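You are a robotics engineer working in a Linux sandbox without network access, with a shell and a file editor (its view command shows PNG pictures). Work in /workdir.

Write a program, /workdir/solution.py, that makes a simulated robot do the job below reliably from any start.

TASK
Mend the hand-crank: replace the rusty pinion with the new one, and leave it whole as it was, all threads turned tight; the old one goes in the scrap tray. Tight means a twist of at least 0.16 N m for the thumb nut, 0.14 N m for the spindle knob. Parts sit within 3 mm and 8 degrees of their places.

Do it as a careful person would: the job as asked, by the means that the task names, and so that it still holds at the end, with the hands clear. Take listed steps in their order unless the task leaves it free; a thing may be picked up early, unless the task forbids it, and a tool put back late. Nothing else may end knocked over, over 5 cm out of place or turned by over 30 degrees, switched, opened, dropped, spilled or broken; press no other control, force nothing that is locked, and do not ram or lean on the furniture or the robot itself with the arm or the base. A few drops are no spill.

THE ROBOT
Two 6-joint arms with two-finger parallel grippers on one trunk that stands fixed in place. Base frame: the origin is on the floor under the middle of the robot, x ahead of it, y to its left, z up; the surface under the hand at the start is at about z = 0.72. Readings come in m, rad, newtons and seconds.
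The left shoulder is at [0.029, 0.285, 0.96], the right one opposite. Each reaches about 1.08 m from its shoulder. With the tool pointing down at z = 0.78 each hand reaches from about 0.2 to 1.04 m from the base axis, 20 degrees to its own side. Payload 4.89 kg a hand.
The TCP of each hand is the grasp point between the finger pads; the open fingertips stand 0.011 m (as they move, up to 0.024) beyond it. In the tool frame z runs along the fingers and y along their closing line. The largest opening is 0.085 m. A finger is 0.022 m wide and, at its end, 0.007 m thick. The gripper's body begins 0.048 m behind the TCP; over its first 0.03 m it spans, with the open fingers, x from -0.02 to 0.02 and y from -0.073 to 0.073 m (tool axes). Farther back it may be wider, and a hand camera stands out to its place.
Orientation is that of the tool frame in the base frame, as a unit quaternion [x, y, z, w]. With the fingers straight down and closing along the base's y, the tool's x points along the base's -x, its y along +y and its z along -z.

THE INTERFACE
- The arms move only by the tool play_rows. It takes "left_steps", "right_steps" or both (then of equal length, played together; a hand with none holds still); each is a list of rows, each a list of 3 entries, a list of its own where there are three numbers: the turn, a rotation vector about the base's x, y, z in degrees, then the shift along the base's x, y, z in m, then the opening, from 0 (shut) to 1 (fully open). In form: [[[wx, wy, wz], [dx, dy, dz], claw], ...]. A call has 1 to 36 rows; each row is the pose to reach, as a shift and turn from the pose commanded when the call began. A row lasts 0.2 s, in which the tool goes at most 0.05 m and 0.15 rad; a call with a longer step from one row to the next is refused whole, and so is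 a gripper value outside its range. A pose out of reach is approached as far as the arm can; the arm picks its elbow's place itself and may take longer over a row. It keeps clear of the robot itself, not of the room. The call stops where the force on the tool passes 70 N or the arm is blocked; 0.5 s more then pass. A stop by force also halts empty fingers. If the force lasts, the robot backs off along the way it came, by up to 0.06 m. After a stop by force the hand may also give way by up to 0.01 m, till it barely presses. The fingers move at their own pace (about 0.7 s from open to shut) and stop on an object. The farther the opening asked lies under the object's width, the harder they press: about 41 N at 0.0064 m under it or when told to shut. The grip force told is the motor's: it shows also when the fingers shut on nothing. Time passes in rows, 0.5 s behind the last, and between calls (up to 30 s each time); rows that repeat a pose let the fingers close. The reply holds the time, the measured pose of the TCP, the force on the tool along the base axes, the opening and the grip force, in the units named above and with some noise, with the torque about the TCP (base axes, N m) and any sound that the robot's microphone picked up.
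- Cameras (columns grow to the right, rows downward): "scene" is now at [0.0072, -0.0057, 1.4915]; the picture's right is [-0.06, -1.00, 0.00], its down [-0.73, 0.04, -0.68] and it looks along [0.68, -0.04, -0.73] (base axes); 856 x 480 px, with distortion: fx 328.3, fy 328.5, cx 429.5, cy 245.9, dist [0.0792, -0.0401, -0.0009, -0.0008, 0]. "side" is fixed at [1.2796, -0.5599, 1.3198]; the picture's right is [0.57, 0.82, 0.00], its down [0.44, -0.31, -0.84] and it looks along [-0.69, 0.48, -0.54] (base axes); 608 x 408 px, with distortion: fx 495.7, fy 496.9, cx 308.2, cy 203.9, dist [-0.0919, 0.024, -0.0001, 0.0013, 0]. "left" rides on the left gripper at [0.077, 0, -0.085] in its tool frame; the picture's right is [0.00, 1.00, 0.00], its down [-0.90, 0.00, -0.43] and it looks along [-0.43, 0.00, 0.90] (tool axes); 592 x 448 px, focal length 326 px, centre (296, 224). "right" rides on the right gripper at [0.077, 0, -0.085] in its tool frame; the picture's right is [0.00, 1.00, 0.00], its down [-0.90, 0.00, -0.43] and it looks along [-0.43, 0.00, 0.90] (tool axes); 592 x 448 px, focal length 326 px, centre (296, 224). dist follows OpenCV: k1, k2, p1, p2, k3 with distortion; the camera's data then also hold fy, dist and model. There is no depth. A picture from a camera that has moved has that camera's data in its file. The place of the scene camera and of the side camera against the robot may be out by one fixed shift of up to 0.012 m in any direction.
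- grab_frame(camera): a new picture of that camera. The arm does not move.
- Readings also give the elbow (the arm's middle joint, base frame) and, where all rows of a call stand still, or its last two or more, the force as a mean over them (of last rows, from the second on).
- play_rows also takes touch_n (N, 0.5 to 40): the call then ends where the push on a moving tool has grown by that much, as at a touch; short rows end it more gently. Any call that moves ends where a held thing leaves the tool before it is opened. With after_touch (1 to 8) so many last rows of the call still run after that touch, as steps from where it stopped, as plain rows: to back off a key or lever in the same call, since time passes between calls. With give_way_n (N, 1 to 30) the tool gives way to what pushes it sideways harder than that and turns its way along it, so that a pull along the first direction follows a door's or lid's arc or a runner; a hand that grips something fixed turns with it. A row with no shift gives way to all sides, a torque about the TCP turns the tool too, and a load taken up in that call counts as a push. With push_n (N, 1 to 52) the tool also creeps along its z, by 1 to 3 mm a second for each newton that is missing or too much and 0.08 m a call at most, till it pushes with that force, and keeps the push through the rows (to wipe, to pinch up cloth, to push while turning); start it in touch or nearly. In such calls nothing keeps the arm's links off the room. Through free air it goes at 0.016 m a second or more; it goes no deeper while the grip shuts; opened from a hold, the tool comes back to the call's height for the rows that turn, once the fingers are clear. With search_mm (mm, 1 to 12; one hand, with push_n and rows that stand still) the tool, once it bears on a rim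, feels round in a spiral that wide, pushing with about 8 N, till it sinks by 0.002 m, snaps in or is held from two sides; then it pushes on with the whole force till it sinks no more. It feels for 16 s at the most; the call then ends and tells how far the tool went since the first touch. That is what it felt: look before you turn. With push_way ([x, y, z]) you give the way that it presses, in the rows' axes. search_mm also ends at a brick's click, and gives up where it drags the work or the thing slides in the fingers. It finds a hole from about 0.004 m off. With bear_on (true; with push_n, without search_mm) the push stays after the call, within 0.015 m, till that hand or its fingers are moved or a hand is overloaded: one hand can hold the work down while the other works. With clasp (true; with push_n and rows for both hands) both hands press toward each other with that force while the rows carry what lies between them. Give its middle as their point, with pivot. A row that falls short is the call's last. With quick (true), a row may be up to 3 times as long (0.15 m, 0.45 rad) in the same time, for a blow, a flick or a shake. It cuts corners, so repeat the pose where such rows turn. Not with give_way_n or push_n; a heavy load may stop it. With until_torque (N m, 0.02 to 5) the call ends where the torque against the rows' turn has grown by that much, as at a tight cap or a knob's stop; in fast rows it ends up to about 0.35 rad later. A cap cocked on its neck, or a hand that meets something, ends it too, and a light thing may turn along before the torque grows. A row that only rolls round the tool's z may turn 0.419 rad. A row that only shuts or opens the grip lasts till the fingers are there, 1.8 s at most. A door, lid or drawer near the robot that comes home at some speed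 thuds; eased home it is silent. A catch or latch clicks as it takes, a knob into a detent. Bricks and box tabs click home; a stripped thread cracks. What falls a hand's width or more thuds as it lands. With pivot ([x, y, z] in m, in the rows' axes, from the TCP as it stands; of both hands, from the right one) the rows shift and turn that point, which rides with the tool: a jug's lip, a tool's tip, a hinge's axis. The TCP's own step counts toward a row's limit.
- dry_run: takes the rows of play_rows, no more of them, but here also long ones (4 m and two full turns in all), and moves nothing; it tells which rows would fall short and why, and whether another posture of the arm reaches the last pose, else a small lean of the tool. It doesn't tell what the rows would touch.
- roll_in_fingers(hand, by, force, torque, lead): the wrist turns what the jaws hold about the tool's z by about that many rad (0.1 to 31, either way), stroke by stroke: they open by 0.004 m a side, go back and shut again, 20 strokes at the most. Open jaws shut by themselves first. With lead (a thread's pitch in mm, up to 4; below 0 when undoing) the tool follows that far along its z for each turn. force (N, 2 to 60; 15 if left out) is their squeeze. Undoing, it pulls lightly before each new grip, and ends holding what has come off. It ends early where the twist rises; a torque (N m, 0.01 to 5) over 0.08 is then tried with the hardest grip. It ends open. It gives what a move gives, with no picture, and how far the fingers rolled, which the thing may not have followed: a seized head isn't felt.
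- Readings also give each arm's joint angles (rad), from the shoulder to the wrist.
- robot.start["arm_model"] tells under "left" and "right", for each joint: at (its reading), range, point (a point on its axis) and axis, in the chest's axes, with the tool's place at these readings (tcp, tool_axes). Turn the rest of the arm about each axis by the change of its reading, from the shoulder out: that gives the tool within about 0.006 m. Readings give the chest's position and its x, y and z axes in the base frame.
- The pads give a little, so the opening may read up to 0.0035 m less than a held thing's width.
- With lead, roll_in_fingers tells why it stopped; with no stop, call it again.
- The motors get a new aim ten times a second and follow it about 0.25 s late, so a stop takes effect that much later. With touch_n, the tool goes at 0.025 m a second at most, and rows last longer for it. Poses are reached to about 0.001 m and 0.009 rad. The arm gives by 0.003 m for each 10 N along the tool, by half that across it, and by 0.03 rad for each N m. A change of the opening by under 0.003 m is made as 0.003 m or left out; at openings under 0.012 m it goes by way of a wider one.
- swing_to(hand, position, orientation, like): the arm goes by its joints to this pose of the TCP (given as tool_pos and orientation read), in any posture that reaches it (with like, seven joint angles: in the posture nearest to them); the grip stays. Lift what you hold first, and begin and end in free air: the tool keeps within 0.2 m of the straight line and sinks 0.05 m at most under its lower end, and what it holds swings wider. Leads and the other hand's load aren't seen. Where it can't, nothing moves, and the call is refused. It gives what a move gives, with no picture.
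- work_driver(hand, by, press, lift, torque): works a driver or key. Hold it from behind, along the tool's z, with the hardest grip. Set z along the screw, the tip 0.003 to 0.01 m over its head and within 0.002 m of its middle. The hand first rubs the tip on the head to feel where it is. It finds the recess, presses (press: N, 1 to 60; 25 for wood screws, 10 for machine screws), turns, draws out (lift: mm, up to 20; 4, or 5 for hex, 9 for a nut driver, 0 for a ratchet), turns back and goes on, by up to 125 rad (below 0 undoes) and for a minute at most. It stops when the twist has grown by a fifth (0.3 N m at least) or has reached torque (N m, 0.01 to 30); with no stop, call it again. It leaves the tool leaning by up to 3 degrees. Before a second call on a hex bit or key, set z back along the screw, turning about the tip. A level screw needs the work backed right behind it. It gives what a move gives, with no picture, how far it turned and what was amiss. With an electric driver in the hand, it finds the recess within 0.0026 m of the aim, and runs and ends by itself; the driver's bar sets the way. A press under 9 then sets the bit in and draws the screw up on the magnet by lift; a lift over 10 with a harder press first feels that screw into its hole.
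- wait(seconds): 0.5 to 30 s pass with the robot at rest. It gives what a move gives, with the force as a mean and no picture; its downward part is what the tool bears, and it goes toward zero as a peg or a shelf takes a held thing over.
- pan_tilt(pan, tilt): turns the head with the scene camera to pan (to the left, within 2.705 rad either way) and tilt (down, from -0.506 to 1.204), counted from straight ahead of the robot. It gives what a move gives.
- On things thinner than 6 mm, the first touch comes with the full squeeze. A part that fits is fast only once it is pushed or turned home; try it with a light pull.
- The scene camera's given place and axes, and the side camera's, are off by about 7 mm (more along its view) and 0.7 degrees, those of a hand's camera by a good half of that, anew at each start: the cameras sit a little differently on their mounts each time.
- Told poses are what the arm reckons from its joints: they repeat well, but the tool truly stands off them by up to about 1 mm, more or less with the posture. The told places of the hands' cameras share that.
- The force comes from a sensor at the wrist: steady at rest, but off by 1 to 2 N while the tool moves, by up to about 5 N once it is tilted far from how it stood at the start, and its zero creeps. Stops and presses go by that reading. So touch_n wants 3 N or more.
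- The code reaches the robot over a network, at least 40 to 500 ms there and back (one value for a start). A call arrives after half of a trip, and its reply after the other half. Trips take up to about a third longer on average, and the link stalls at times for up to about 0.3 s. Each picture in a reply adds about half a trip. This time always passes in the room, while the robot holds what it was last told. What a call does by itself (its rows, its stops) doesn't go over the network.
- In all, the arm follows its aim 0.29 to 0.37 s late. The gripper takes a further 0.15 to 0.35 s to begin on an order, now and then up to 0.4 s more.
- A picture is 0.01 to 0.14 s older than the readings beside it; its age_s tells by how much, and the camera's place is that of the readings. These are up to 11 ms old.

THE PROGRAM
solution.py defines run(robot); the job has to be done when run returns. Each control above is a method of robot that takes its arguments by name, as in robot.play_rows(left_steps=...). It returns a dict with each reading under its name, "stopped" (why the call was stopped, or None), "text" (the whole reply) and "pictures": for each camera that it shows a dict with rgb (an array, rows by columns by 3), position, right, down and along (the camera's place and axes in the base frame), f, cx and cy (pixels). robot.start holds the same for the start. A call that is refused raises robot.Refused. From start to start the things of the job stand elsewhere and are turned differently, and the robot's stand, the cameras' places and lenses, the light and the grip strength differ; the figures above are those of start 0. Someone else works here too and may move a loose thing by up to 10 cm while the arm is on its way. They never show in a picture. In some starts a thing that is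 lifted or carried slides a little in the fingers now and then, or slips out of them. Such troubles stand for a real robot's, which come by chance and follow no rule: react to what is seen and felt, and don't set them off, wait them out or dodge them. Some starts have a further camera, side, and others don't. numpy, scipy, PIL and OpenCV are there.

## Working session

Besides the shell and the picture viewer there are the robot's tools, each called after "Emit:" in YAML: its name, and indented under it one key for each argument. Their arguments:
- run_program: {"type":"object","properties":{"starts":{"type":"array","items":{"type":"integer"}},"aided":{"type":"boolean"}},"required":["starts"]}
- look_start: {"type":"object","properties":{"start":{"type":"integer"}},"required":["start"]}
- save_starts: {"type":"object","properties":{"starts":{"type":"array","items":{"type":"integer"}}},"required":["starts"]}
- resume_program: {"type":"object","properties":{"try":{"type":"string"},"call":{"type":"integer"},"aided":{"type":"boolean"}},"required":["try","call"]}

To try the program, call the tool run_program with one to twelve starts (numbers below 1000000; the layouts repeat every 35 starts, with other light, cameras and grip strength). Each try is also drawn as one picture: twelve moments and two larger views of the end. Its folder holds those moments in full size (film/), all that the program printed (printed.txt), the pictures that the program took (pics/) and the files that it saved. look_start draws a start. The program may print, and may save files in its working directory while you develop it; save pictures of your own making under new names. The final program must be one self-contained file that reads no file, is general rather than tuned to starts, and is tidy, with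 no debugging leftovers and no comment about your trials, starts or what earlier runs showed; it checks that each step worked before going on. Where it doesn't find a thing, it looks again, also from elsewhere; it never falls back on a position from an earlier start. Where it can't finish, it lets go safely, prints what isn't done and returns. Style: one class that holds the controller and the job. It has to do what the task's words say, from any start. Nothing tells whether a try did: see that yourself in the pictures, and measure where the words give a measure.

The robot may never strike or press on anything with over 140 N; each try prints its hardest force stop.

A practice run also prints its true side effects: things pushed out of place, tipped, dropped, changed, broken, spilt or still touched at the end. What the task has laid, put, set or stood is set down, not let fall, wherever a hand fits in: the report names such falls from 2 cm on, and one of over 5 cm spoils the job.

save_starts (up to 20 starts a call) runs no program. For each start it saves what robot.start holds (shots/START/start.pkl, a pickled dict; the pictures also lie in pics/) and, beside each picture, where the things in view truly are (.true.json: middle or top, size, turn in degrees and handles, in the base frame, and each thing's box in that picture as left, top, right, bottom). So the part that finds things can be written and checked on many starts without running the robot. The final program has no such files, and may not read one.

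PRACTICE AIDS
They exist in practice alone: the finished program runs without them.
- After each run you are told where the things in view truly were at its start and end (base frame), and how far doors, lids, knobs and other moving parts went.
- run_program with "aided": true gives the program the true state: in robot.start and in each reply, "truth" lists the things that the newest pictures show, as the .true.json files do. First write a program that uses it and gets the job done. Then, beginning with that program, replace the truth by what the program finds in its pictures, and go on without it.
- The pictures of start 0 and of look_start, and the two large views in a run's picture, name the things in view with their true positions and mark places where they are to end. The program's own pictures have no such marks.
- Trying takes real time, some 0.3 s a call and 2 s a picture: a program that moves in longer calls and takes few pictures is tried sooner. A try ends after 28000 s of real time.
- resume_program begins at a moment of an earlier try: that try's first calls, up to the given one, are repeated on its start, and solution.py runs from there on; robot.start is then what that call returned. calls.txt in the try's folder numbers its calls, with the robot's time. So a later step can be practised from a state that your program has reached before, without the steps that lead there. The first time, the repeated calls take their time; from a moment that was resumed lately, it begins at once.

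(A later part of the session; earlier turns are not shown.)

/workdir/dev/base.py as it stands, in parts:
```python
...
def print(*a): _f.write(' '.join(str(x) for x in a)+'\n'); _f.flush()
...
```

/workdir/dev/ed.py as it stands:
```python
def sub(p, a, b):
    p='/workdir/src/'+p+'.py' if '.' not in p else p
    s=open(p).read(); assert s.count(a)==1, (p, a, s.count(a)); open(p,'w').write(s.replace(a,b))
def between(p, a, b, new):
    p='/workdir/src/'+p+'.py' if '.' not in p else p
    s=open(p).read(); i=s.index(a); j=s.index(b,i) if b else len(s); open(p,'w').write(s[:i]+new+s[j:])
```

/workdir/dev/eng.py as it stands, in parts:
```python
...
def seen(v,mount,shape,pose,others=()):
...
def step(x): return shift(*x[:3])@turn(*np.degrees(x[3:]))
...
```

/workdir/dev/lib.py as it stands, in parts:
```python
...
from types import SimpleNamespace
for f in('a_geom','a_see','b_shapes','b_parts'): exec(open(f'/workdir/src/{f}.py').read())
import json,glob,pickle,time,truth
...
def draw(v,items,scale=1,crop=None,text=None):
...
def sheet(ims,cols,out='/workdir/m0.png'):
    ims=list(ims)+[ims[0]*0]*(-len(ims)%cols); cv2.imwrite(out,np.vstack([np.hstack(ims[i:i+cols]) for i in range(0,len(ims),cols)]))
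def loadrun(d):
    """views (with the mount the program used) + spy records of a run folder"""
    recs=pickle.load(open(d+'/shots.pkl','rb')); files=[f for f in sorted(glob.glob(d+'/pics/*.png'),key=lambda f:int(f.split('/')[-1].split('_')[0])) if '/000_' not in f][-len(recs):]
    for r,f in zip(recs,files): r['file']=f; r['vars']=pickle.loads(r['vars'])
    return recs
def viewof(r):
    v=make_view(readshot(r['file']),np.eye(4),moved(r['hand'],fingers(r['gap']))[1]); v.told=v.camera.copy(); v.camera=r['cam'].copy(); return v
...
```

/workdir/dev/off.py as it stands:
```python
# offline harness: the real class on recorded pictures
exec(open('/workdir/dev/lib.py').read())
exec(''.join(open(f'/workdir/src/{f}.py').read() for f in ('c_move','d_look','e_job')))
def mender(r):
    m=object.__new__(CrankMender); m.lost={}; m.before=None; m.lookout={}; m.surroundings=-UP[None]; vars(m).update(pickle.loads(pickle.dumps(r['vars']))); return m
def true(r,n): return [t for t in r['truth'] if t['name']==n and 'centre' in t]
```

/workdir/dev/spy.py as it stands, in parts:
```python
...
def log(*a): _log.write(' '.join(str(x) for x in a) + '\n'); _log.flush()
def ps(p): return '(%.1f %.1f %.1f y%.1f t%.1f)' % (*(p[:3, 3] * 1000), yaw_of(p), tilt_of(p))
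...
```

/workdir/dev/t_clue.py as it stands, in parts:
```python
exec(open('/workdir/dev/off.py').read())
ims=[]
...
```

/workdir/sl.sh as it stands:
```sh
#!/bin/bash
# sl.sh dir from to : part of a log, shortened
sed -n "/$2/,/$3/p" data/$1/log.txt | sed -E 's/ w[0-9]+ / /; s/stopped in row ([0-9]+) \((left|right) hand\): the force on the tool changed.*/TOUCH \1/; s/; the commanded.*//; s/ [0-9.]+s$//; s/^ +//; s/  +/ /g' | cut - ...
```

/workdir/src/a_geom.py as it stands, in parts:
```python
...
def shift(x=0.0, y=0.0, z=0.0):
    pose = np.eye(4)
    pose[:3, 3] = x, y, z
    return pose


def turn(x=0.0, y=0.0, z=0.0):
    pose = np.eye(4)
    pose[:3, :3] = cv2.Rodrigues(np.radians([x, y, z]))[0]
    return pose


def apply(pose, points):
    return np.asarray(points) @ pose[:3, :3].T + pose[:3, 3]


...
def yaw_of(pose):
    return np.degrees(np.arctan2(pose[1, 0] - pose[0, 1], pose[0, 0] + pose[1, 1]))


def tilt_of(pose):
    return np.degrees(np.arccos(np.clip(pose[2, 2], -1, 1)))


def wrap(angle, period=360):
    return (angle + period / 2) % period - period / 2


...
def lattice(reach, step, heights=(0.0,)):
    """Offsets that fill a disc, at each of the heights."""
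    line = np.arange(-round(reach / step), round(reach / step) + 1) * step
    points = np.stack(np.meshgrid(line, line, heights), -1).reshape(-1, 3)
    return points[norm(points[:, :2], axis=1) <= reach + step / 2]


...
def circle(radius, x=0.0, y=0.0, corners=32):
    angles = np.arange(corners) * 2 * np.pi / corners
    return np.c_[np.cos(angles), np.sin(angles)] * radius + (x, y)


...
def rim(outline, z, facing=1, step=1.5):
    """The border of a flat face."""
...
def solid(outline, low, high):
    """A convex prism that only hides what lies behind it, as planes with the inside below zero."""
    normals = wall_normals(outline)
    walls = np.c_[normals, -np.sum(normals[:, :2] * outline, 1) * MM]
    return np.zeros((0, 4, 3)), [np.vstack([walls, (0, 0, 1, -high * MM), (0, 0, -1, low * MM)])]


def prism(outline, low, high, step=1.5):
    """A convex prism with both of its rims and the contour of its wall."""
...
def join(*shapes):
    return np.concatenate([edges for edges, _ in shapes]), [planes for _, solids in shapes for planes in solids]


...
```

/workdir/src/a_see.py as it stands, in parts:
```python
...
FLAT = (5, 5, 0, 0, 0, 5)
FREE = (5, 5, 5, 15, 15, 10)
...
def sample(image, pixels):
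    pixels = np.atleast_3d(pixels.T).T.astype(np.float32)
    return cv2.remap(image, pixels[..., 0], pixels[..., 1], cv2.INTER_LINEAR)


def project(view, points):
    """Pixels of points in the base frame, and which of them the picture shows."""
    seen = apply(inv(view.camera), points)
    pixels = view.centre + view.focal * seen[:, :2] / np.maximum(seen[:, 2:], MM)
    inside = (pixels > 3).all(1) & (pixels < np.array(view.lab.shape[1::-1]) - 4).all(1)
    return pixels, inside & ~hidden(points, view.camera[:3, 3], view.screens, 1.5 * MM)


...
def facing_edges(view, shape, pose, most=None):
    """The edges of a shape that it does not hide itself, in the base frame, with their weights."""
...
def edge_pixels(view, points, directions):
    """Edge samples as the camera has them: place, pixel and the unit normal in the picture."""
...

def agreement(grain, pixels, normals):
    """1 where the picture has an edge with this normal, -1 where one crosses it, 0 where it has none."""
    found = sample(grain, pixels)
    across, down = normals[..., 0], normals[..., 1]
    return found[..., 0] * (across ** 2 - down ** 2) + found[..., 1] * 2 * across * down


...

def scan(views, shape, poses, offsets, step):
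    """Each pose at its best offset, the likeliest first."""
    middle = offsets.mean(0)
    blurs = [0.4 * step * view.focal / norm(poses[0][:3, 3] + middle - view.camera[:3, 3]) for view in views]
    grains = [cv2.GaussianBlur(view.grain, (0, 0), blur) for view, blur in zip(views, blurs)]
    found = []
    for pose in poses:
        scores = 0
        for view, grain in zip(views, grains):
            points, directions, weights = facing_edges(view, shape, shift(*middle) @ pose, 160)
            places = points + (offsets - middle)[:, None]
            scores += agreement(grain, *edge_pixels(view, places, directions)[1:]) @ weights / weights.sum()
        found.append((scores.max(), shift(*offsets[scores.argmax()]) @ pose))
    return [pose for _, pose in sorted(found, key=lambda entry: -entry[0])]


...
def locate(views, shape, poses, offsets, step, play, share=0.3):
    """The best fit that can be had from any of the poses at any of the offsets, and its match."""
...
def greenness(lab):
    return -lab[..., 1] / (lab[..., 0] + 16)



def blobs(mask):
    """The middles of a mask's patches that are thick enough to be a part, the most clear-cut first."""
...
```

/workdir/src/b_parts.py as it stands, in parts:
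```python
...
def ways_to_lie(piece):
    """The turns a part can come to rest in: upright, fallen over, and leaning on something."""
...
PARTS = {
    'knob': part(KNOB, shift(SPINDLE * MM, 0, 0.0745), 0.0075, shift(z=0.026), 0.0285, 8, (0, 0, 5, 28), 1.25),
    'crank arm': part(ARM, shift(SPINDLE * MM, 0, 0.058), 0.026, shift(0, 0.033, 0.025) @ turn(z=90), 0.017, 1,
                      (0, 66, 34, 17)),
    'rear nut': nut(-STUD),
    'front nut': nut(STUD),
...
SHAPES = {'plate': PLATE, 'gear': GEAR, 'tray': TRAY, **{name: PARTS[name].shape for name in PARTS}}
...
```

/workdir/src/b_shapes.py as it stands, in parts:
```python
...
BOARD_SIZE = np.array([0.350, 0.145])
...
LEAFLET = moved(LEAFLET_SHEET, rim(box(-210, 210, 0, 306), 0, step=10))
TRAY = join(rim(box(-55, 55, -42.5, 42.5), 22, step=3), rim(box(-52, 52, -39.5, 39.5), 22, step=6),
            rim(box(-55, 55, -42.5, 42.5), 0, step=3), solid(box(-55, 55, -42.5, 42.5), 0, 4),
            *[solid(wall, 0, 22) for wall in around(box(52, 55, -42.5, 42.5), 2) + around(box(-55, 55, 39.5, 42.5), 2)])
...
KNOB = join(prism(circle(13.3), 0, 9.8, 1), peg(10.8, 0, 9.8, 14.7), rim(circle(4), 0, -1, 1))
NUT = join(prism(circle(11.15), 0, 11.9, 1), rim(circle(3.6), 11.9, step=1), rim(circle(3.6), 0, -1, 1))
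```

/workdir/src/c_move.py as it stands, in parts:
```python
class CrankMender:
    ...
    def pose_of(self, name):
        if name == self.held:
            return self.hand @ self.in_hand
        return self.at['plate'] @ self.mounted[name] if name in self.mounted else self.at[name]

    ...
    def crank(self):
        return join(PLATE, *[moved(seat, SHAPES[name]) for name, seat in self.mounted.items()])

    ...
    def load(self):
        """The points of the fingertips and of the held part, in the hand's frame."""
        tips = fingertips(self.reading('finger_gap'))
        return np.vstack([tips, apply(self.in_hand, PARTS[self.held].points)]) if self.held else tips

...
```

```bash
cd /workdir && cat > /tmp/a.py <<'E'
exec(open('/workdir/dev/lib.py').read())
R=loadrun('data/r20/1')
ims=[cv2.imread(R[i]['file']) for i in (27,41,43,44)]
sheet(ims,2)
E
python3 /tmp/a.py
```

```text
(no output)
```

View /workdir/m0.png

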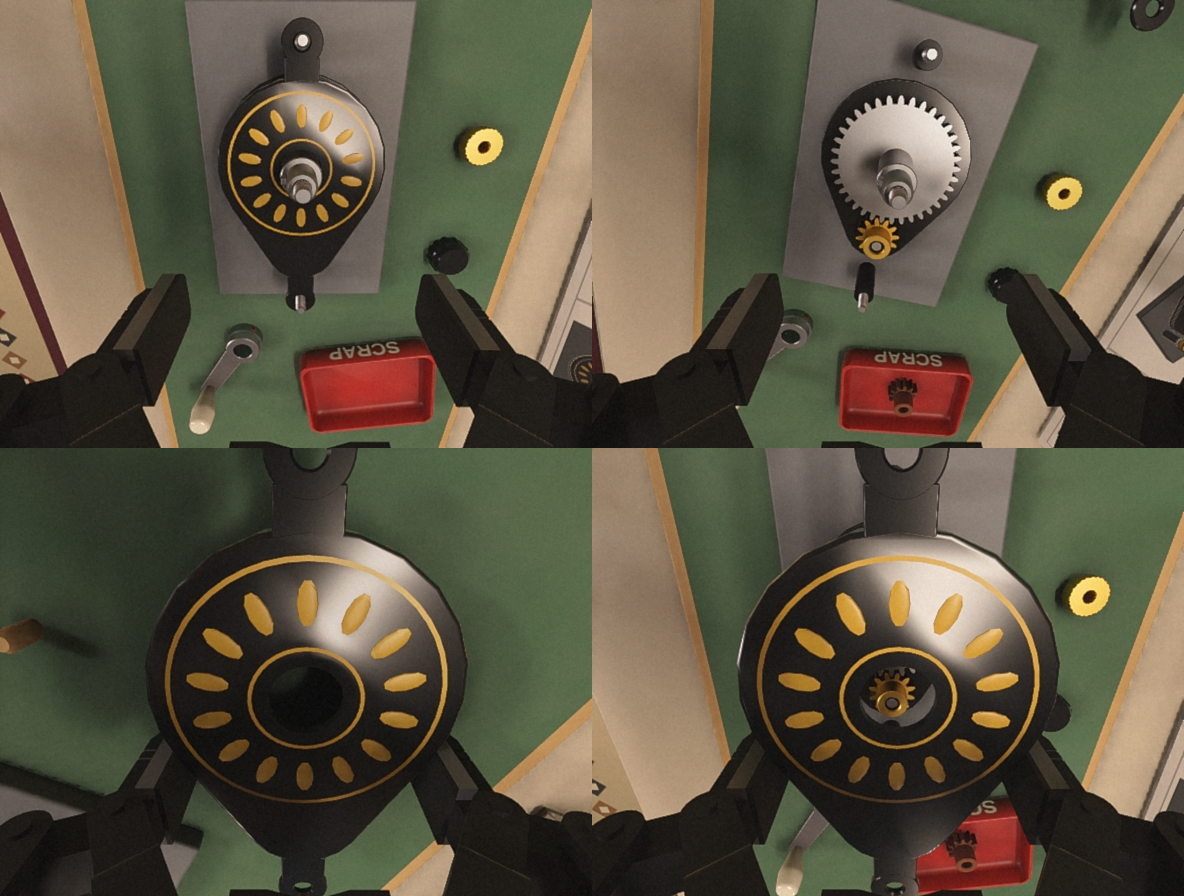

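```bash
cd /workdir && python3 - <<'E'
import json,glob
for s in (0,1,2,3):
  f=sorted(glob.glob(f'shots/{s}/pics/*scene*.true.json'))
  d=json.load(open(f[0]))
  d=d if isinstance(d,list) else d.get('things',d)
  for t in d:
    if s==0 or 'cover' in t['name']: print(json.dumps(t)[:330])
E
grep -h "cover" data/r20/5/log.txt | tail -8 | cut -c1-200; ./sl.sh r20/5 "STEP put_on cover" "TROUBLE" 150 | sed -n '12,34p'
```

```text
{"name": "crank back plate", "centre": [0.71, -0.102, 0.769], "size": [0.186, 0.12, 0.084], "yaw": 34.0, "tilt": 0, "foot_top_z": [0.727, 0.811], "box": [413, 224, 480, 277]}
{"name": "large gear", "centre": [0.699, -0.109, 0.772], "size": [0.075, 0.075, 0.058], "yaw": 34.0, "tilt": 0, "foot_top_z": [0.743, 0.801]}
{"name": "new pinion", "centre": [0.551, -0.199, 0.738], "size": [0.027, 0.027, 0.023], "yaw": 106.0, "tilt": 0, "foot_top_z": [0.727, 0.75], "box": [481, 282, 491, 293]}
{"name": "gear cover", "centre": [0.71, -0.102, 0.758], "size": [0.162, 0.088, 0.029], "yaw": 34.0, "tilt": 0, "foot_top_z": [0.743, 0.772], "box": [429, 228, 464, 259]}
{"name": "crank arm", "centre": [0.682, -0.084, 0.807], "size": [0.031, 0.09, 0.044], "yaw": 34.0, "tilt": 1, "foot_top_z": [0.784, 0.83], "box": [429, 235, 454, 251]}
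{"name": "thumb nut", "centre": [0.651, -0.141, 0.778], "size": [0.024, 0.024, 0.012], "yaw": 34.0, "tilt": 0, "foot_top_z": [0.772, 0.784], "box": [458, 248, 466, 255]}
{"name": "thumb nut", "centre": [0.769, -0.062, 0.778], "size": [0.024, 0.024, 0.012], "yaw": 34.0, "tilt": 0, "foot_top_z": [0.772, 0.784], "box": [428, 222, 436, 229]}
{"name": "spindle knob", "centre": [0.699, -0.109, 0.809], "size": [0.028, 0.028, 0.015], "yaw": 34.0, "tilt": 0, "foot_top_z": [0.802, 0.817], "box": [445, 229, 454, 239]}
{"name": "scrap tray", "top": [0.906, -0.069, 0.731], "size": [0.1, 0.075], "yaw": 33.0}
{"name": "crank leaflet", "centre": [0.814, 0.183, 0.853], "size": [0.42, 0.193, 0.265], "yaw": -7.0, "tilt": 0, "foot_top_z": [0.72, 0.985], "box": [295, 146, 394, 285]}
{"name": "green felt board", "centre": [0.773, -0.094, 0.73], "size": [0.7, 0.29, 0.021], "yaw": -6.0, "tilt": 0, "foot_top_z": [0.72, 0.741], "box": [383, 174, 497, 335]}
{"name": "scrap tray", "centre": [0.906, -0.069, 0.738], "size": [0.11, 0.085, 0.022], "yaw": 33.0, "tilt": 0, "foot_top_z": [0.727, 0.749], "box": [413, 195, 449, 222]}
{"name": "teal pile", "centre": [0.31, -0.023, 0.77], "size": [0.163, 0.178, 0.02], "yaw": -6.0, "tilt": 0, "foot_top_z": [0.76, 0.78], "box": [388, 337, 470, 410]}
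{"name": "gear cover", "centre": [0.675, -0.135, 0.758], "size": [0.162, 0.088, 0.029], "yaw": 0.0, "tilt": 0, "foot_top_z": [0.743, 0.772], "box": [404, 217, 434, 253]}
{"name": "gear cover", "centre": [0.824, 0.029, 0.758], "size": [0.162, 0.088, 0.029], "yaw": 0.0, "tilt": 0, "foot_top_z": [0.743, 0.772], "box": [425, 228, 453, 259]}
{"name": "gear cover", "centre": [0.688, -0.01, 0.758], "size": [0.162, 0.088, 0.029], "yaw": 18.0, "tilt": 0, "foot_top_z": [0.743, 0.772], "box": [372, 227, 404, 264]}
   PIC 63 overview plate[-6.5  0.2 -0.6] dy-0 tilt0; gear[-6.4  1.4 -0.6] dy-5 tilt0; new pinion[-6.   0.5 -1.6] dy13 tilt0; LOST cover [0.805, 0.1, 0.782] tilt39
   PIC 64 overview plate[-6.5  0.2 -0.6] dy-0 tilt0; gear[-6.4  1.4 -0.6] dy-5 tilt0; new pinion[-6.   0.5 -1.6] dy13 tilt0; LOST cover [0.805, 0.1, 0.782] tilt39
   PIC 65 overview plate[-6.5  0.2 -0.6] dy-0 tilt0; gear[-6.4  1.4 -0.6] dy-5 tilt0; new pinion[-6.   0.5 -1.6] dy13 tilt0; LOST cover [0.805, 0.1, 0.782] tilt39
   PIC 66 overview plate[-6.5  0.2 -0.6] dy-0 tilt0; gear[-6.4  1.4 -0.6] dy-5 tilt0; new pinion[-6.   0.5 -1.6] dy13 tilt0; LOST cover [0.805, 0.1, 0.782] tilt39
   PIC 67 overview plate[-6.5  0.2 -0.6] dy-0 tilt0; gear[-6.4  1.4 -0.6] dy-5 tilt0; new pinion[-6.   0.5 -1.6] dy13 tilt0; LOST cover [0.805, 0.1, 0.782] tilt39
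   PIC 68 overview plate[-6.5  0.2 -0.6] dy-0 tilt0; gear[-6.4  1.4 -0.6] dy-5 tilt0; new pinion[-6.   0.5 -1.6] dy13 tilt0; LOST cover [0.805, 0.1, 0.782] tilt39
   PIC 69 overview plate[-6.5  0.2 -0.6] dy-0 tilt0; gear[-6.4  1.4 -0.6] dy-5 tilt0; new pinion[-6.   0.5 -1.6] dy13 tilt0; LOST cover [0.805, 0.1, 0.782] tilt39
   PIC 70 overview plate[-6.5  0.2 -0.6] dy-0 tilt0; gear[-6.4  1.4 -0.6] dy-5 tilt0; new pinion[-6.   0.5 -1.6] dy13 tilt0; LOST cover [0.805, 0.1, 0.782] tilt39
PIC 43 follow_loose 
locate follow_loose COVER (628.4 135.9 727.6 y-23.7 t0.0) q=0.85 d (-0.0 -0.0 0.0 y-0.0 t0.0)
t1021 set_gap<reach_for (654.6 124.0 791.6 y-23.5 t0.3) F[1.3, -0.6, 0.3] g85.2/0 
t1022 reach_for<pick_up (654.9 124.0 776.4 y-23.5 t0.3) F[1.2, -0.5, -0.3] g85.2/0 
t1025 feel<reach_for (654.6 123.8 746.9 y-23.5 t0.3) F[0.8, -1.1, -0.3] g85.2/0 
t1028 settle<reach_for (654.6 123.8 746.9 y-23.5 t0.3) F[1.0, -1.1, -0.1] g85.2/0 
t1030 set_gap<hold (654.6 124.0 746.3 y-23.5 t0.4) F[1.7, -0.8, 0.0] g78.5/40 
PIC 44 pick_up cover[-0.3 0.3 -1.1] dy-0 tilt0
locate measure_hold (628.1 135.8 727.6 y-23.6 t0.4) q=0.82 d (-0.2 -0.2 0.0 y-0.0 t0.0)
t1032 rise<pick_up (655.1 123.9 766.3 y-23.5 t0.3) F[1.0, -1.1, -2.1] g78.5/40 
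t1034 travel<insert (655.3 123.9 842.1 y-23.5 t0.3) F[1.1, -1.1, -1.4] g78.5/40 
t1038 travel<insert (846.9 115.9 842.6 y-4.4 t0.3) F[1.2, -0.6, -1.9] g76.3/33 
t1039 travel<insert (846.7 116.5 834.3 y-3.8 t0.8) F[0.9, -0.4, -1.4] g76.3/34 
PIC 45 insert cover[-3.8 0.2 -2.5] dy-0 tilt4
locate measure_hold (812.6 118.8 816.2 y-3.5 t0.8) q=0.38 d (-5.1 -0.2 -0.0 y0.3 t0.0)
locate follow_crank (831.5 117.8 727.6 y-3.7 t0.0) q=0.80 d (0.1 0.5 0.0 y0.3 t0.0)
t1043 feel<insert (847.8 116.3 808.1 y-3.8 t0.3) F[1.0, -0.7, -1.4] g76.3/33 
t1046 settle<insert (847.7 116.3 808.1 y-3.8 t0.4) F[0.9, -1.0, -1.3] g76.3/34 
t1052 feel<insert (848.4 116.2 780.8 y-3.8 t0.4) F[0.9, -0.6, 0.2] g76.3/34 TOUCH 27
t1053 feel<insert (848.6 116.5 783.4 y-3.8 t0.3) F[1.2, -0.5, -1.8] g76.3/33 
t1055 feel<insert (847.8 116.2 780.9 y-3.8 t0.4) F[1.3, -1.1, 0.1] g76.3/33 TOUCH 7
t1056 insert<put_on (847.9 116.2 783.4 y-3.8 t0.3) F[1.2, -0.5, -1.8] g76.3/33 
t1057 insert<put_on (848.3 119.6 784.8 y1.3 t0.2) F[1.9, -2.0, -1.4] g76.3/34 
```

```bash
cd /workdir && python3 - <<'E'
import re,glob
for f in sorted(glob.glob('data/r20/*/log.txt'))+glob.glob('data/r18/*/log.txt')+glob.glob('data/r17/log.txt'):
    L=open(f).read().split('\n'); step=''
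    out=[]
    for i,l in enumerate(L):
        if l.startswith('STEP'): step=l[5:]
        if 'PIC' in l and ' insert ' in l:
            out.append(l.split(';')[-1].split('insert')[-1].strip().replace('  ',' ')+' '+re.search(r'q=\S+',L[i+1]).group(0))
        if 'feel<set_down' in l: out.append('down:'+step.split()[-1]+l.split('(')[1].split()[2])
    print(f[5:-8], ' | '.join(out))
E
```

```text
r20/0 down:knob754.0 | down:arm750.9 | down:nut754.3 | down:nut755.5 | down:cover745.8 | down:pinion769.0 | new pinion[-0.4 0.8 -0.5] dy-0 tilt1 q=0.46 | cover[ 0.1 0.6 -0.5] dy0 tilt1 q=0.85 | front nut[0.2 0.1 0.1] dy0 tilt1 q=0.57 | rear nut[-0.4 0. -0.1] dy0 tilt0 q=0.53 | crank arm[-0.8 0.8 0.5] dy-0 tilt0 q=0.61 | knob[-1. -0.2 -0.4] dy0 tilt0 q=0.35
r20/1 down:knob753.7 | down:arm751.3 | down:nut754.1 | down:nut753.1 | down:cover745.4 | down:pinion767.8 | new pinion[-0.3 0.4 -0.3] dy-0 tilt0 q=0.54 | cover[-0.3 0. -0. ] dy0 tilt0 q=0.83
r20/11 down:knob753.8 | down:arm750.8 | down:nut753.7 | down:nut752.3 | down:cover745.2 | down:pinion767.0 | new pinion[0.5 0.1 0.6] dy-0 tilt0 q=0.49 | cover[-0.1 -0.5 0.1] dy0 tilt0 q=0.83
r20/12 down:knob753.8 | down:arm751.5 | down:nut755.1 | down:nut753.1 | down:cover745.3
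r20/15 down:knob756.0 | down:knob759.5 | down:knob756.1 | down:arm751.8 | down:nut756.4 | down:nut759.4 | down:nut756.4 | down:nut753.9 | down:cover745.2 | down:pinion769.3 | new pinion[-0.3 -0.4 0.2] dy-1 tilt0 q=0.51 | cover[ 0.1 -0.9 -0.1] dy0 tilt0 q=0.83 | front nut[-0. -0.5 0.6] dy-0 tilt0 q=0.59 | down:nut752.2
r20/17 down:knob752.4 | down:arm751.2 | down:nut756.3 | down:nut759.3 | down:nut756.2 | down:nut753.0 | down:cover746.2 | down:pinion770.6 | new pinion[-0.1 -1.4 -0.7] dy-3 tilt3 q=0.44 | cover[-0.3 -0.4 -0.1] dy-0 tilt0 q=0.85 | front nut[-0.2 -0.1 -0.3] dy-0 tilt0 q=0.50 | rear nut[-0. -1. -0.6] dy0 tilt0 q=0.61 | crank arm[-0. -0.5 0.1] dy1 tilt0 q=0.60 | knob[-0.5 -0.1 -0.1] dy0 tilt0 q=0.31
r20/2 down:knob754.4 | down:arm752.9 | down:nut754.5 | down:nut754.6
r20/29 down:knob752.4 | down:arm751.6 | down:nut754.6 | down:nut756.7 | down:nut759.4 | down:nut756.5 | down:cover746.6 | down:pinion768.7 | new pinion[ 0.1 0.1 -0.8] dy-1 tilt1 q=0.59 | cover[-0.4 0.5 -1.4] dy-0 tilt0 q=0.81 | front nut[-0.6 0.4 -0.9] dy-0 tilt0 q=0.56 | rear nut[-0.2 0.4 -0.9] dy0 tilt0 q=0.54 | crank arm[-0.3 0.4 -0.4] dy-1 tilt0 q=0.72 | knob[-1.  0.3 -0.7] dy-0 tilt0 q=0.31
r20/3 down:knob755.3 | down:arm752.1 | down:nut756.3 | down:nut759.3 | down:nut756.2 | down:nut752.8 | down:cover746.1 | down:pinion770.3 | new pinion[-0.5 0.3 -0.3] dy0 tilt0 q=0.50 | cover[ 0.4 -0.7 -0.1] dy0 tilt0 q=0.79
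r20/4 down:knob755.0 | down:arm751.4 | down:nut753.7 | down:nut752.9 | down:cover746.0
r20/5 down:knob755.7 | down:arm752.8 | down:nut755.3 | down:nut754.0 | down:cover745.9 | down:pinion770.4 | new pinion[ 0.1 -0.1 -0.3] dy0 tilt1 q=0.54 | cover[-3.8 0.2 -2.5] dy-0 tilt4 q=0.38
r20/6 down:knob753.7 | down:arm751.0 | down:nut755.1 | down:nut755.0 | down:cover746.7 | down:pinion769.9 | new pinion[ 0.5 -0.2 -0.1] dy0 tilt0 q=0.53 | cover[-0.2 -0.2 -0.7] dy-0 tilt0 q=0.84 | front nut[ 0.1 -0.2 -0.3] dy-0 tilt0 q=0.59 | rear nut[-0.2 0.1 -0. ] dy-0 tilt0 q=0.52 | crank arm[ 0.  1. -0.4] dy-0 tilt0 q=0.70 | knob[-0.2 -0.3 -0.3] dy-0 tilt0 q=0.38
r18/23 
r18/5 
r18/17 
r18/2 
r18/15 
r18/12 
r18/4 
r18/1 
r17 down:knob754.3 | down:arm750.9 | down:nut755.7 | down:nut758.7 | down:nut755.5 | down:nut754.2 | down:cover744.8 | down:pinion768.6 | new pinion[ 0.  0.5 -0.6] dy0 tilt1 q=0.60 | cover[-0.9 -0.3 0. ] dy0 tilt0 q=0.84
```

```bash
cd /workdir && ./sl.sh r20/15 "STEP put_on rear" "XXXX" 150 | grep -v "travel\|set_gap" | sed -n '18,70p'
```

```text
t1281 feel<reach_for (690.9 49.4 752.3 y-90.2 t50.3) F[-0.1, 1.2, 2.4] g41.2/0 
t1283 settle<reach_for (691.0 50.3 751.6 y-90.2 t49.9) F[-0.4, 0.8, 2.1] g41.2/0 
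t1286 rise<stand_up (691.0 50.4 781.7 y-90.1 t49.7) F[0.1, 1.6, 1.1] g23.6/40 
t1298 feel<set_down (640.4 136.4 752.2 y14.9 t39.9) F[1.2, 0.4, 0.1] g23.6/41 TOUCH 18
t1301 release<set_down (611.9 129.8 787.2 y14.9 t40.0) F[1.3, 1.1, -1.1] g35.2/0 
TROUBLE the rear nut has been stood up
t1304 rise<let_go (612.5 129.1 796.7 y14.9 t40.0) F[1.4, 0.7, -1.1] g85.2/0 
t1307 release<let_go (584.3 121.9 830.8 y14.9 t40.0) F[1.7, 0.2, -0.8] g85.2/0 
PIC 58 overview LOST rear nut [0.659, 0.142, 0.738] tilt90; LOST rear nut [0.865, 0.166, 0.778] tilt0
locate find_large plate (795.2 157.2 726.8 y6.9 t0.0) q=0.82 d 
PIC 59 look_round LOST rear nut [0.659, 0.142, 0.738] tilt90; LOST rear nut [0.865, 0.166, 0.778] tilt0
PIC 60 look_round LOST rear nut [0.659, 0.142, 0.738] tilt90; LOST rear nut [0.865, 0.166, 0.778] tilt0
PIC 61 look_round LOST rear nut [0.659, 0.142, 0.738] tilt90; LOST rear nut [0.865, 0.166, 0.778] tilt0
locate inspect NUT (655.1 140.7 728.8 y-5.6 t1.7) q=0.25 d 
locate inspect NUT (653.6 140.0 736.3 y19.1 t89.4) q=0.47 d 
locate inspect NUT (653.0 140.3 730.5 y6.7 t17.2) q=0.33 d 
PIC 62 look_round LOST rear nut [0.659, 0.142, 0.738] tilt90; LOST rear nut [0.865, 0.166, 0.778] tilt0
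PIC 63 look_round LOST rear nut [0.659, 0.142, 0.738] tilt90; LOST rear nut [0.865, 0.166, 0.778] tilt0
PIC 64 look_round LOST rear nut [0.659, 0.142, 0.738] tilt90; LOST rear nut [0.865, 0.166, 0.778] tilt0
locate inspect NUT (545.0 -68.1 727.4 y6.2 t11.2) q=0.17 d 
locate inspect NUT (554.1 -70.6 738.0 y-85.1 t84.0) q=0.49 d 
locate inspect NUT (542.1 -61.7 726.0 y2.3 t46.8) q=0.21 d 
PIC 65 look_round LOST rear nut [0.659, 0.142, 0.738] tilt90; LOST rear nut [0.865, 0.166, 0.778] tilt0
PIC 66 look_round LOST rear nut [0.659, 0.142, 0.738] tilt90; LOST rear nut [0.865, 0.166, 0.778] tilt0
PIC 67 look_round LOST rear nut [0.659, 0.142, 0.738] tilt90; LOST rear nut [0.865, 0.166, 0.778] tilt0
locate inspect NUT (686.3 53.4 733.3 y-5.4 t0.7) q=0.03 d 
locate inspect NUT (687.0 53.3 745.3 y17.8 t174.4) q=0.03 d 
locate inspect NUT (682.0 58.7 736.3 y6.4 t50.8) q=0.04 d 
PIC 68 look_round LOST rear nut [0.659, 0.142, 0.738] tilt90; LOST rear nut [0.865, 0.166, 0.778] tilt0
PIC 69 look_round LOST rear nut [0.659, 0.142, 0.738] tilt90; LOST rear nut [0.865, 0.166, 0.778] tilt0
PIC 70 look_round LOST rear nut [0.659, 0.142, 0.738] tilt90; LOST rear nut [0.865, 0.166, 0.778] tilt0
locate inspect NUT (725.8 159.8 774.5 y2.6 t3.8) q=0.14 d 
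locate inspect NUT (741.5 151.4 785.5 y169.3 t90.2) q=0.37 d 
locate inspect NUT (722.7 161.3 782.9 y-4.7 t47.8) q=0.25 d 
t1405 reach_for<stand_up (556.9 -108.4 771.9 y-85.1 t49.9) F[-0.2, 0.9, 2.5] g41.2/0 
t1408 feel<reach_for (555.6 -85.9 752.5 y-85.3 t49.9) F[-0.1, 1.4, 3.0] g41.2/0 
t1410 settle<reach_for (555.3 -85.7 752.2 y-85.1 t49.8) F[-0.1, 1.4, 2.5] g41.2/0 
TROUBLE the rear nut is not between the fingers
t1413 rise<let_go (555.0 -85.7 761.9 y-85.1 t49.8) F[-0.1, 1.1, 1.8] g0.0/23 
t1416 release<let_go (558.0 -119.6 791.3 y-85.1 t49.8) F[-0.1, 1.8, 2.2] g12.0/0 
PIC 71 overview LOST rear nut [0.659, 0.142, 0.738] tilt90; LOST rear nut [0.865, 0.166, 0.778] tilt0
locate find_large plate (795.2 157.1 726.8 y6.9 t0.0) q=0.81 d 
PIC 72 look_round LOST rear nut [0.659, 0.142, 0.738] tilt90; LOST rear nut [0.865, 0.166, 0.778] tilt0
PIC 73 look_round LOST rear nut [0.659, 0.142, 0.738] tilt90; LOST rear nut [0.865, 0.166, 0.778] tilt0
PIC 74 look_round LOST rear nut [0.659, 0.142, 0.738] tilt90; LOST rear nut [0.865, 0.166, 0.778] tilt0
locate inspect NUT (545.0 -66.7 727.9 y9.2 t12.2) q=0.17 d 
locate inspect NUT (554.0 -70.4 736.9 y-85.0 t81.1) q=0.49 d 
locate inspect NUT (539.4 -67.5 716.8 y11.9 t17.3) q=0.22 d 
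PIC 75 look_round LOST rear nut [0.659, 0.142, 0.738] tilt90; LOST rear nut [0.865, 0.166, 0.778] tilt0
PIC 76 look_round LOST rear nut [0.659, 0.142, 0.738] tilt90; LOST rear nut [0.865, 0.166, 0.778] tilt0
PIC 77 look_round LOST rear nut [0.659, 0.142, 0.738] tilt90; LOST rear nut [0.865, 0.166, 0.778] tilt0
locate inspect NUT (654.8 141.7 727.6 y7.5 t4.0) q=0.25 d 
locate inspect NUT (653.5 140.2 736.8 y19.5 t89.8) q=0.47 d 
```

```bash
cd /workdir && cat > /tmp/a.py <<'E'
exec(open('/workdir/dev/lib.py').read())
R=loadrun('data/r20/15')
ims=[]
for idx,p in (((59,60,61),shift(.6536,.140,.7363)@turn(z=19.1)@turn(y=89.4)),((62,63,64),shift(.5541,-.0706,.738)@turn(z=-85)@turn(y=84))):
  for raw in (1,0):
    for i in idx:
        v=viewof(R[i]); c=project(v,apply(p,[(0,0,.006)]))[0][0]
        im=draw(v,[] if raw else [(NUT,p)],3)
        ims.append(cv2.resize(cv2.getRectSubPix(im,(300,300),tuple(c*3)),(200,200),interpolation=cv2.INTER_AREA))
sheet(ims,6)
E
python3 /tmp/a.py
```

```text
(no output)
```

View /workdir/m0.png

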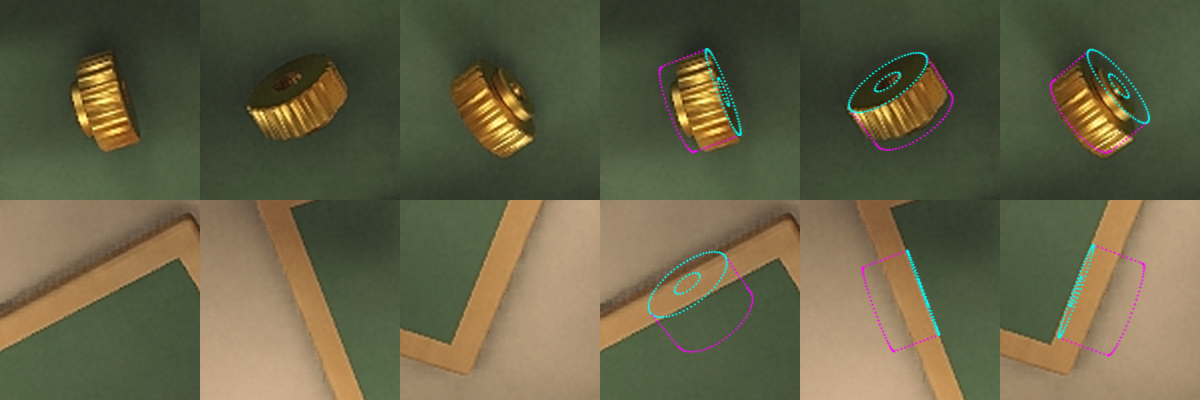

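```bash
cd /workdir && cp -r src src_r20 && cat > /tmp/e.py <<'E'
exec(open('/workdir/dev/ed.py').read())
sub('b_shapes',"NUT = join(prism(circle(11.15), 0, 11.9, 1), rim(circle(3.6), 11.9, step=1), rim(circle(3.6), 0, -1, 1))",
"""NUT = join(prism(circle(11.15), 3, 11.9, 1), rim(circle(3.6), 11.9, step=1),
           solid(circle(6.5), 0, 3), rim(circle(6.5), 0, -1, 1), rim(circle(3.6), 0, -1, 1))""")
E
python3 /tmp/e.py; cat > /tmp/a.py <<'E'
exec(open('/workdir/dev/off.py').read())
def match2(views, shape, pose, share):
    total = shown = whole = 0
    for view in views:
        points, directions, weights = facing_edges(view, shape, pose)
        _, pixels, normals = edge_pixels(view, points, directions)
        wanted = np.c_[normals[:,0]**2-normals[:,1]**2, 2*normals[:,0]*normals[:,1]]
        whole += weights.sum()
        weights = weights * project(view, points)[1]
        wanted -= weights @ wanted / (weights.sum() + 1e-9)
        shown += weights @ (wanted**2).sum(1)
        total += weights @ (sample(view.grain, pixels)[0] * wanted).sum(1)
    return total / max(shown, share * whole)
R=loadrun('data/r20/15'); piece=PARTS['rear nut']; ims=[]
m1=match
for mm in (m1,match2):
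 match=mm
 for idx,c in (((59,60,61),(.659,.142,.738)),((62,63,64),(.554,-.072,.738)),((68,69,70),(.735,.155,.782))):
    V=[viewof(R[i]) for i in idx]
    for turns in ways_to_lie(piece):
        p,q=locate(V,NUT,[l@shift(*-piece.middle) for l in turns],lattice(.012,.002,(-.006,-.003,0,.003,.006))+c,.002,FREE)
        print(mm.__name__,ps(p),'%.2f'%q, np.round(apply(p,piece.middle)*1000,1))
        if idx[0]==59 and tilt_of(p)>70:
            for v in V:
                cc=project(v,apply(p,[(0,0,.006)]))[0][0]
                ims.append(cv2.getRectSubPix(draw(v,[(NUT,p)],3),(200,200),tuple(cc*3)))
sheet(ims,6)
E
python3 /tmp/a.py
```

```text
match (653.9 140.5 729.8 y10.9 t9.1) 0.30 [654.7 141.  735.7]
match (664.3 143.3 737.8 y-163.2 t89.9) 0.61 [658.6 141.8 737.8]
match (662.4 138.0 726.0 y1.1 t31.1) 0.33 [659.5 139.1 731.1]
match (544.5 -67.9 727.0 y4.1 t8.8) 0.17 [543.6 -67.7 732.9]
match (566.2 -82.1 731.8 y102.1 t99.4) 0.45 [565.7 -76.3 730.8]
match (545.9 -69.9 726.8 y4.6 t24.6) 0.18 [543.6 -68.9 732.3]
match (726.1 148.3 769.8 y-5.4 t9.9) 0.16 [725.5 149.1 775.6]
match (744.1 159.9 785.2 y160.0 t93.2) 0.33 [738.6 162.1 784.9]
match (730.6 149.1 770.0 y0.9 t38.1) 0.28 [727.  148.5 774.6]
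match2 (653.9 140.5 729.8 y10.9 t9.1) 0.30 [654.7 141.  735.7]
match2 (664.3 143.3 737.8 y-163.2 t89.9) 0.49 [658.6 141.8 737.8]
match2 (662.4 138.0 726.0 y1.1 t31.1) 0.33 [659.5 139.1 731.1]
match2 (544.5 -67.9 727.0 y4.1 t8.8) 0.17 [543.6 -67.7 732.9]
match2 (557.3 -69.9 741.2 y-82.6 t91.7) 0.10 [557.3 -75.9 741. ]
match2 (545.9 -69.9 726.8 y4.6 t24.6) 0.18 [543.6 -68.9 732.3]
match2 (726.1 148.3 769.8 y-5.4 t9.9) 0.16 [725.5 149.1 775.6]
match2 (733.3 162.4 786.4 y7.2 t90.2) 0.10 [739.3 162.4 786.4]
match2 (730.6 149.1 770.0 y0.9 t38.1) 0.29 [727.  148.5 774.6]
```

View /workdir/m0.png

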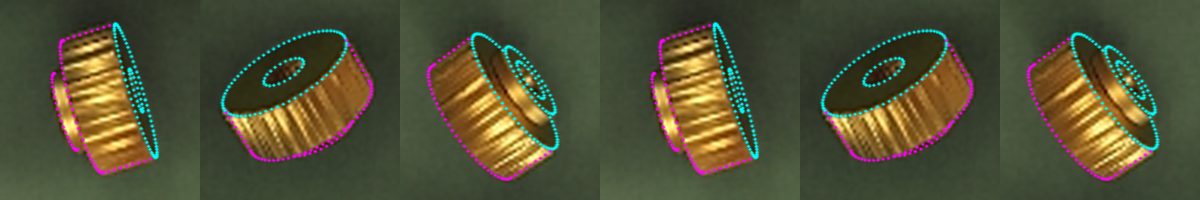

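```bash
cd /workdir && cat > /tmp/e.py <<'E'
exec(open('/workdir/dev/ed.py').read())
between('a_see','def agreement(','def scan(','''def grain_of(normals):
    """The grain that edges with these normals give a picture: opposite for edges that cross."""
    across, down = normals[..., 0], normals[..., 1]
    return np.stack([across ** 2 - down ** 2, 2 * across * down], -1)


def match(views, shape, pose, share):
    """How well the views bear out a shape at a pose, of which this share must show: 0 by chance, 1 at best.

    What a single straight edge would explain counts for little."""
    total = shown = whole = 0
    for view in views:
        points, directions, weights = facing_edges(view, shape, pose)
        _, pixels, normals = edge_pixels(view, points, directions)
        whole += weights.sum()
        weights = weights * project(view, points)[1]
        grain = grain_of(normals)
        telling = grain - 0.8 * weights @ grain / max(weights.sum(), 1)
        shown += weights @ np.sum(grain * telling, 1)
        total += weights @ np.sum(sample(view.grain, pixels)[0] * telling, 1)
    return total / max(shown, share * whole)


''')
sub('a_see','''            scores += agreement(grain, *edge_pixels(view, places, directions)[1:]) @ weights / weights.sum()
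''','''            _, pixels, normals = edge_pixels(view, places, directions)
            scores += np.einsum('pek,pek,e->p', sample(grain, pixels), grain_of(normals), weights) / weights.sum()
''')
sub('a_see','(lab[..., 0] + 16)\n\n\n\n','(lab[..., 0] + 16)\n\n\n')
E
python3 /tmp/e.py; cat > /tmp/a.py <<'E'
exec(open('/workdir/dev/off.py').read())
for s in sys.argv[1:]:
  R=loadrun('data/r20/'+s); out=[]; seen=set()
  for i,r in enumerate(R):
    if r['by']!='overview': continue
    m=mender(r); key=(len(m.mounted),'cover' in m.lost)
    t=true(r,'crank back plate')
    if key in seen or key[0] not in (1,2,3,7) or not t or norm(r['hand'][:2,3]-t[0]['centre'][:2])>.15: continue
    seen.add(key); v=viewof(r); sh=m.crank()
    offsets = lattice(BOARD_SIZE[0], 0.01); offsets = offsets[np.abs(offsets[:, 1]) < BOARD_SIZE[1]] @ m.board[:3, :3].T
    poses = [m.board @ turn(z=yaw) for yaw in range(0, 360, 10)]
    t0=time.time(); p,q=locate([v],sh,poses,offsets,.01,FLAT); t0=time.time()-t0
    ok=norm(p[:2,3]-t[0]['centre'][:2])<.008 and abs(wrap(yaw_of(p)-t[0]['yaw']))<4
    f=locate([v],sh,[p@turn(z=180)],lattice(.03,.005),.005,FLAT)[1]
    far=offsets[norm(offsets+m.board[:3,3]-p[:3,3],axis=1)>.1]
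    g=locate([v],sh,poses,far,.01,FLAT)[1]
    out.append('%d%s %.2f%s/%.2f/%.2f'%(key[0],'L'*key[1],q,'' if ok else '!',f,g))
    if key[0]==7:
        p,q=locate([v],TRAY,poses,offsets,.01,FLAT); far=offsets[norm(offsets+m.board[:3,3]-p[:3,3],axis=1)>.1]; out.append('tray %.2f/%.2f'%(q,locate([v],TRAY,poses,far,.01,FLAT)[1]))
        stand = m.board @ shift(y=BOARD_SIZE[1] + 0.05); offsets = lattice(0.12, 0.008); offsets = offsets[np.abs(offsets[:, 1]) < 0.03] @ m.board[:3, :3].T
        out.append('leaf %.2f'%locate([v], LEAFLET, [stand @ turn(z=yaw) for yaw in range(-18, 19, 3)], offsets,0.008, FLAT, 0.6)[1])
  print(s,' | '.join(out),'%.1fs'%t0)
E
python3 /tmp/a.py 0 1 2 3 4 5 & python3 /tmp/a.py 6 11 12 15 17 29; wait; grep -h "LEAFLET" data/r20/*/log.txt | sed 's/.*q=//' | cut -c1-4 | tr '\n' ' '
```

```text
6 7 0.76/0.45/0.17 | tray 0.85/0.42 | leaf 0.39 | 3 0.77/0.53/0.20 | 2 0.59/0.38/0.18 | 1 0.69/0.34/0.27 0.9s
11 7 0.63/0.35/0.17 | tray 0.81/0.41 | leaf 0.46 | 3 0.75/0.52/0.21 | 2 0.54/0.27/0.15 | 2L 0.27!/0.31/0.18 1.0s
12 7 0.72!/0.38/0.17 | tray 0.82/0.50 | leaf 0.51 | 3 0.72/0.50/0.23 | 2 0.47/0.25/0.17 1.0s
15 7 0.75/0.40/0.16 | tray 0.79/0.48 | leaf 0.58 | 3 0.81/0.45/0.16 | 2 0.58/0.26/0.20 | 1 0.67/0.35/0.22 0.9s
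17 7 0.72/0.44/0.13 | tray 0.76/0.39 | leaf 0.40 | 3 0.72/0.40/0.14 | 2 0.53/0.25/0.13 | 1 0.63/0.33/0.20 1.0s
29 7 0.76/0.43/0.10 | tray 0.84/0.34 | leaf 0.48 | 3 0.80/0.45/0.19 | 2 0.61/0.27/0.17 | 1 0.69/0.35/0.24 1.0s
0 7 0.70/0.38/0.18 | tray 0.82/0.42 | leaf 0.10 | 3 0.75/0.51/0.18 | 2 0.59/0.38/0.16 | 1 0.68/0.35/0.24 1.0s
1 7 0.74/0.42/0.14 | tray 0.82/0.46 | leaf 0.42 | 3 0.77/0.49/0.19 | 2 0.58/0.37/0.17 | 1 0.67/0.34/0.20 | 2L 0.18!/0.33/0.16 1.1s
2 7 0.73/0.38/0.17 | tray 0.82/0.36 | leaf 0.49 | 3 0.79/0.54/0.19 | 2L 0.27!/0.28/0.15 1.0s
3 7 0.64/0.36/0.19 | tray 0.81/0.40 | leaf 0.40 | 3 0.79/0.54/0.20 | 2 0.59/0.27/0.24 | 1 0.67/0.34/0.28 | 2L 0.43/0.27/0.24 1.1s
4 7 0.75/0.35/0.13 | tray 0.88/0.48 | leaf 0.49 | 3 0.77/0.51/0.19 | 2 0.52/0.29/0.22 1.1s
5 7 0.71/0.37/0.11 | tray 0.82/0.40 | leaf 0.22 | 3 0.78/0.41/0.20 | 2 0.60/0.38/0.17 | 1 0.69/0.33/0.27 | 2L 0.28!/0.27/0.25 1.0s
0.35 0.59 0.50 0.36 0.50 0.56 0.52 0.43 0.60 0.59 0.42 0.39 0.51 0.52 0.39 0.50 0.50 0.42 0.50 0.51 0.38 0.36 0.42 0.39 
```

```bash
cd /workdir && python3 - <<'E'
import re,glob,collections
D=collections.defaultdict(list)
for f in sorted(glob.glob('data/r20/*/log.txt')):
    L=open(f).read().split('\n'); step=''
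    for i,l in enumerate(L):
        if l.startswith('STEP'): step=l.split()[-1]
        if 'PIC' in l and ' pick_up ' in l: q0=re.search(r'q=(\S+)',L[i+1]).group(1)
        if 'PIC' in l and ' insert ' in l:
            g=re.search(r'q=(\S+) d \((\S+) (\S+) \S+ (\S+)',L[i+1]); h=re.search(r'q=(\S+) d \((\S+) (\S+) \S+ (\S+)',L[i+2])
            D[step].append('%s>%s %s,%s,%s [%s %s,%s]'%(q0[1:],g.group(1)[1:],*g.groups()[1:],h.group(1)[1:],*h.groups()[1:3]))
for k,v in D.items(): print(k,' | '.join(v))
E
cat > /tmp/a.py <<'E'
exec(open('/workdir/dev/off.py').read())
ims=[]
for s in ('0','17'):
  R=loadrun('data/r20/'+s)
  for r in R:
    m=mender(r)
    if r['by'] in('pick_up','insert') and m.held in('knob','new pinion') :
        ims.append(draw(viewof(r),[(SHAPES[m.held],m.pose_of(m.held))],3,260))
sheet(ims,4)
E
python3 /tmp/a.py
```

```text
pinion .59>.46 -0.0,-0.1,y-0.4 [.69 -0.0,-0.0] | .52>.54 -0.1,-0.4,y-0.9 [.73 0.0,-0.1] | .46>.49 0.1,0.5,y0.2 [.66 0.2,0.4] | .59>.51 -0.5,-0.4,y-0.4 [.69 -0.0,-0.2] | .43>.44 0.2,-0.4,y-0.8 [.71 -0.1,-0.1] | .61>.59 0.5,-0.0,y-0.0 [.68 0.1,-0.2] | .57>.50 0.0,0.2,y0.0 [.67 0.2,0.0] | .53>.54 -0.1,0.0,y-0.3 [.66 0.1,-0.3] | .59>.53 0.2,-0.2,y-0.6 [.71 -0.3,-0.0]
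cover .85>.85 0.3,-0.1,y0.1 [.84 -0.1,-0.1] | .84>.83 -0.1,-0.0,y-0.0 [.60 -0.1,-0.1] | .86>.83 0.5,-0.1,y0.0 [.48 -0.8,-0.4] | .86>.83 -0.0,-0.1,y0.1 [.65 -0.1,-0.0] | .84>.85 -0.0,0.3,y-0.1 [.50 -0.0,-0.4] | .82>.81 -0.4,0.0,y-0.0 [.40 -0.5,0.1] | .82>.79 0.3,-0.4,y0.0 [.45 0.0,-0.5] | .82>.38 -5.1,-0.2,y0.3 [.80 0.1,0.5] | .85>.84 0.2,-0.5,y0.0 [.66 -0.7,-0.2]
nut .77>.57 0.6,0.0,y-0.0 [.86 0.1,0.6] | .66>.53 0.5,-0.3,y0.0 [.71 0.0,0.2] | .74>.59 -0.0,-0.3,y0.0 [.84 -0.9,0.5] | .71>.50 0.5,-0.0,y-0.0 [.83 -0.0,1.1] | .75>.61 0.2,-0.1,y0.0 [.68 -0.3,0.7] | .72>.56 0.3,0.2,y0.0 [.85 0.7,-0.4] | .69>.54 0.2,-0.0,y-0.0 [.73 0.9,0.4] | .64>.59 0.0,-0.5,y-0.0 [.85 -0.6,0.3] | .74>.52 0.1,-0.4,y-0.0 [.77 -0.4,-0.0]
arm .82>.61 0.3,0.4,y0.2 [.83 -0.0,0.3] | .82>.60 -0.4,0.5,y0.2 [.85 -0.4,1.1] | .82>.72 0.4,0.4,y0.3 [.84 1.0,-0.2] | .69>.70 0.2,0.4,y-0.5 [.85 -0.1,0.1]
knob .32>.35 0.0,-0.1,y-0.0 [.80 0.1,0.4] | .34>.31 0.4,0.2,y0.0 [.80 0.0,1.0] | .33>.31 0.1,0.9,y-0.0 [.77 1.2,0.3] | .37>.38 0.3,-0.7,y0.0 [.84 0.1,0.1]Traceback (most recent call last):
  File "/tmp/a.py", line 8, in <module>
    ims.append(draw(viewof(r),[(SHAPES[m.held],m.pose_of(m.held))],3,260))
                                               ~~~~~~~~~^^^^^^^^
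  File "<string>", line 45, in pose_of
  File "<string>", line 35, in hand
  File "<string>", line 30, in reading
AttributeError: 'CrankMender' object has no attribute 'state'. Did you mean: 'take'?
```

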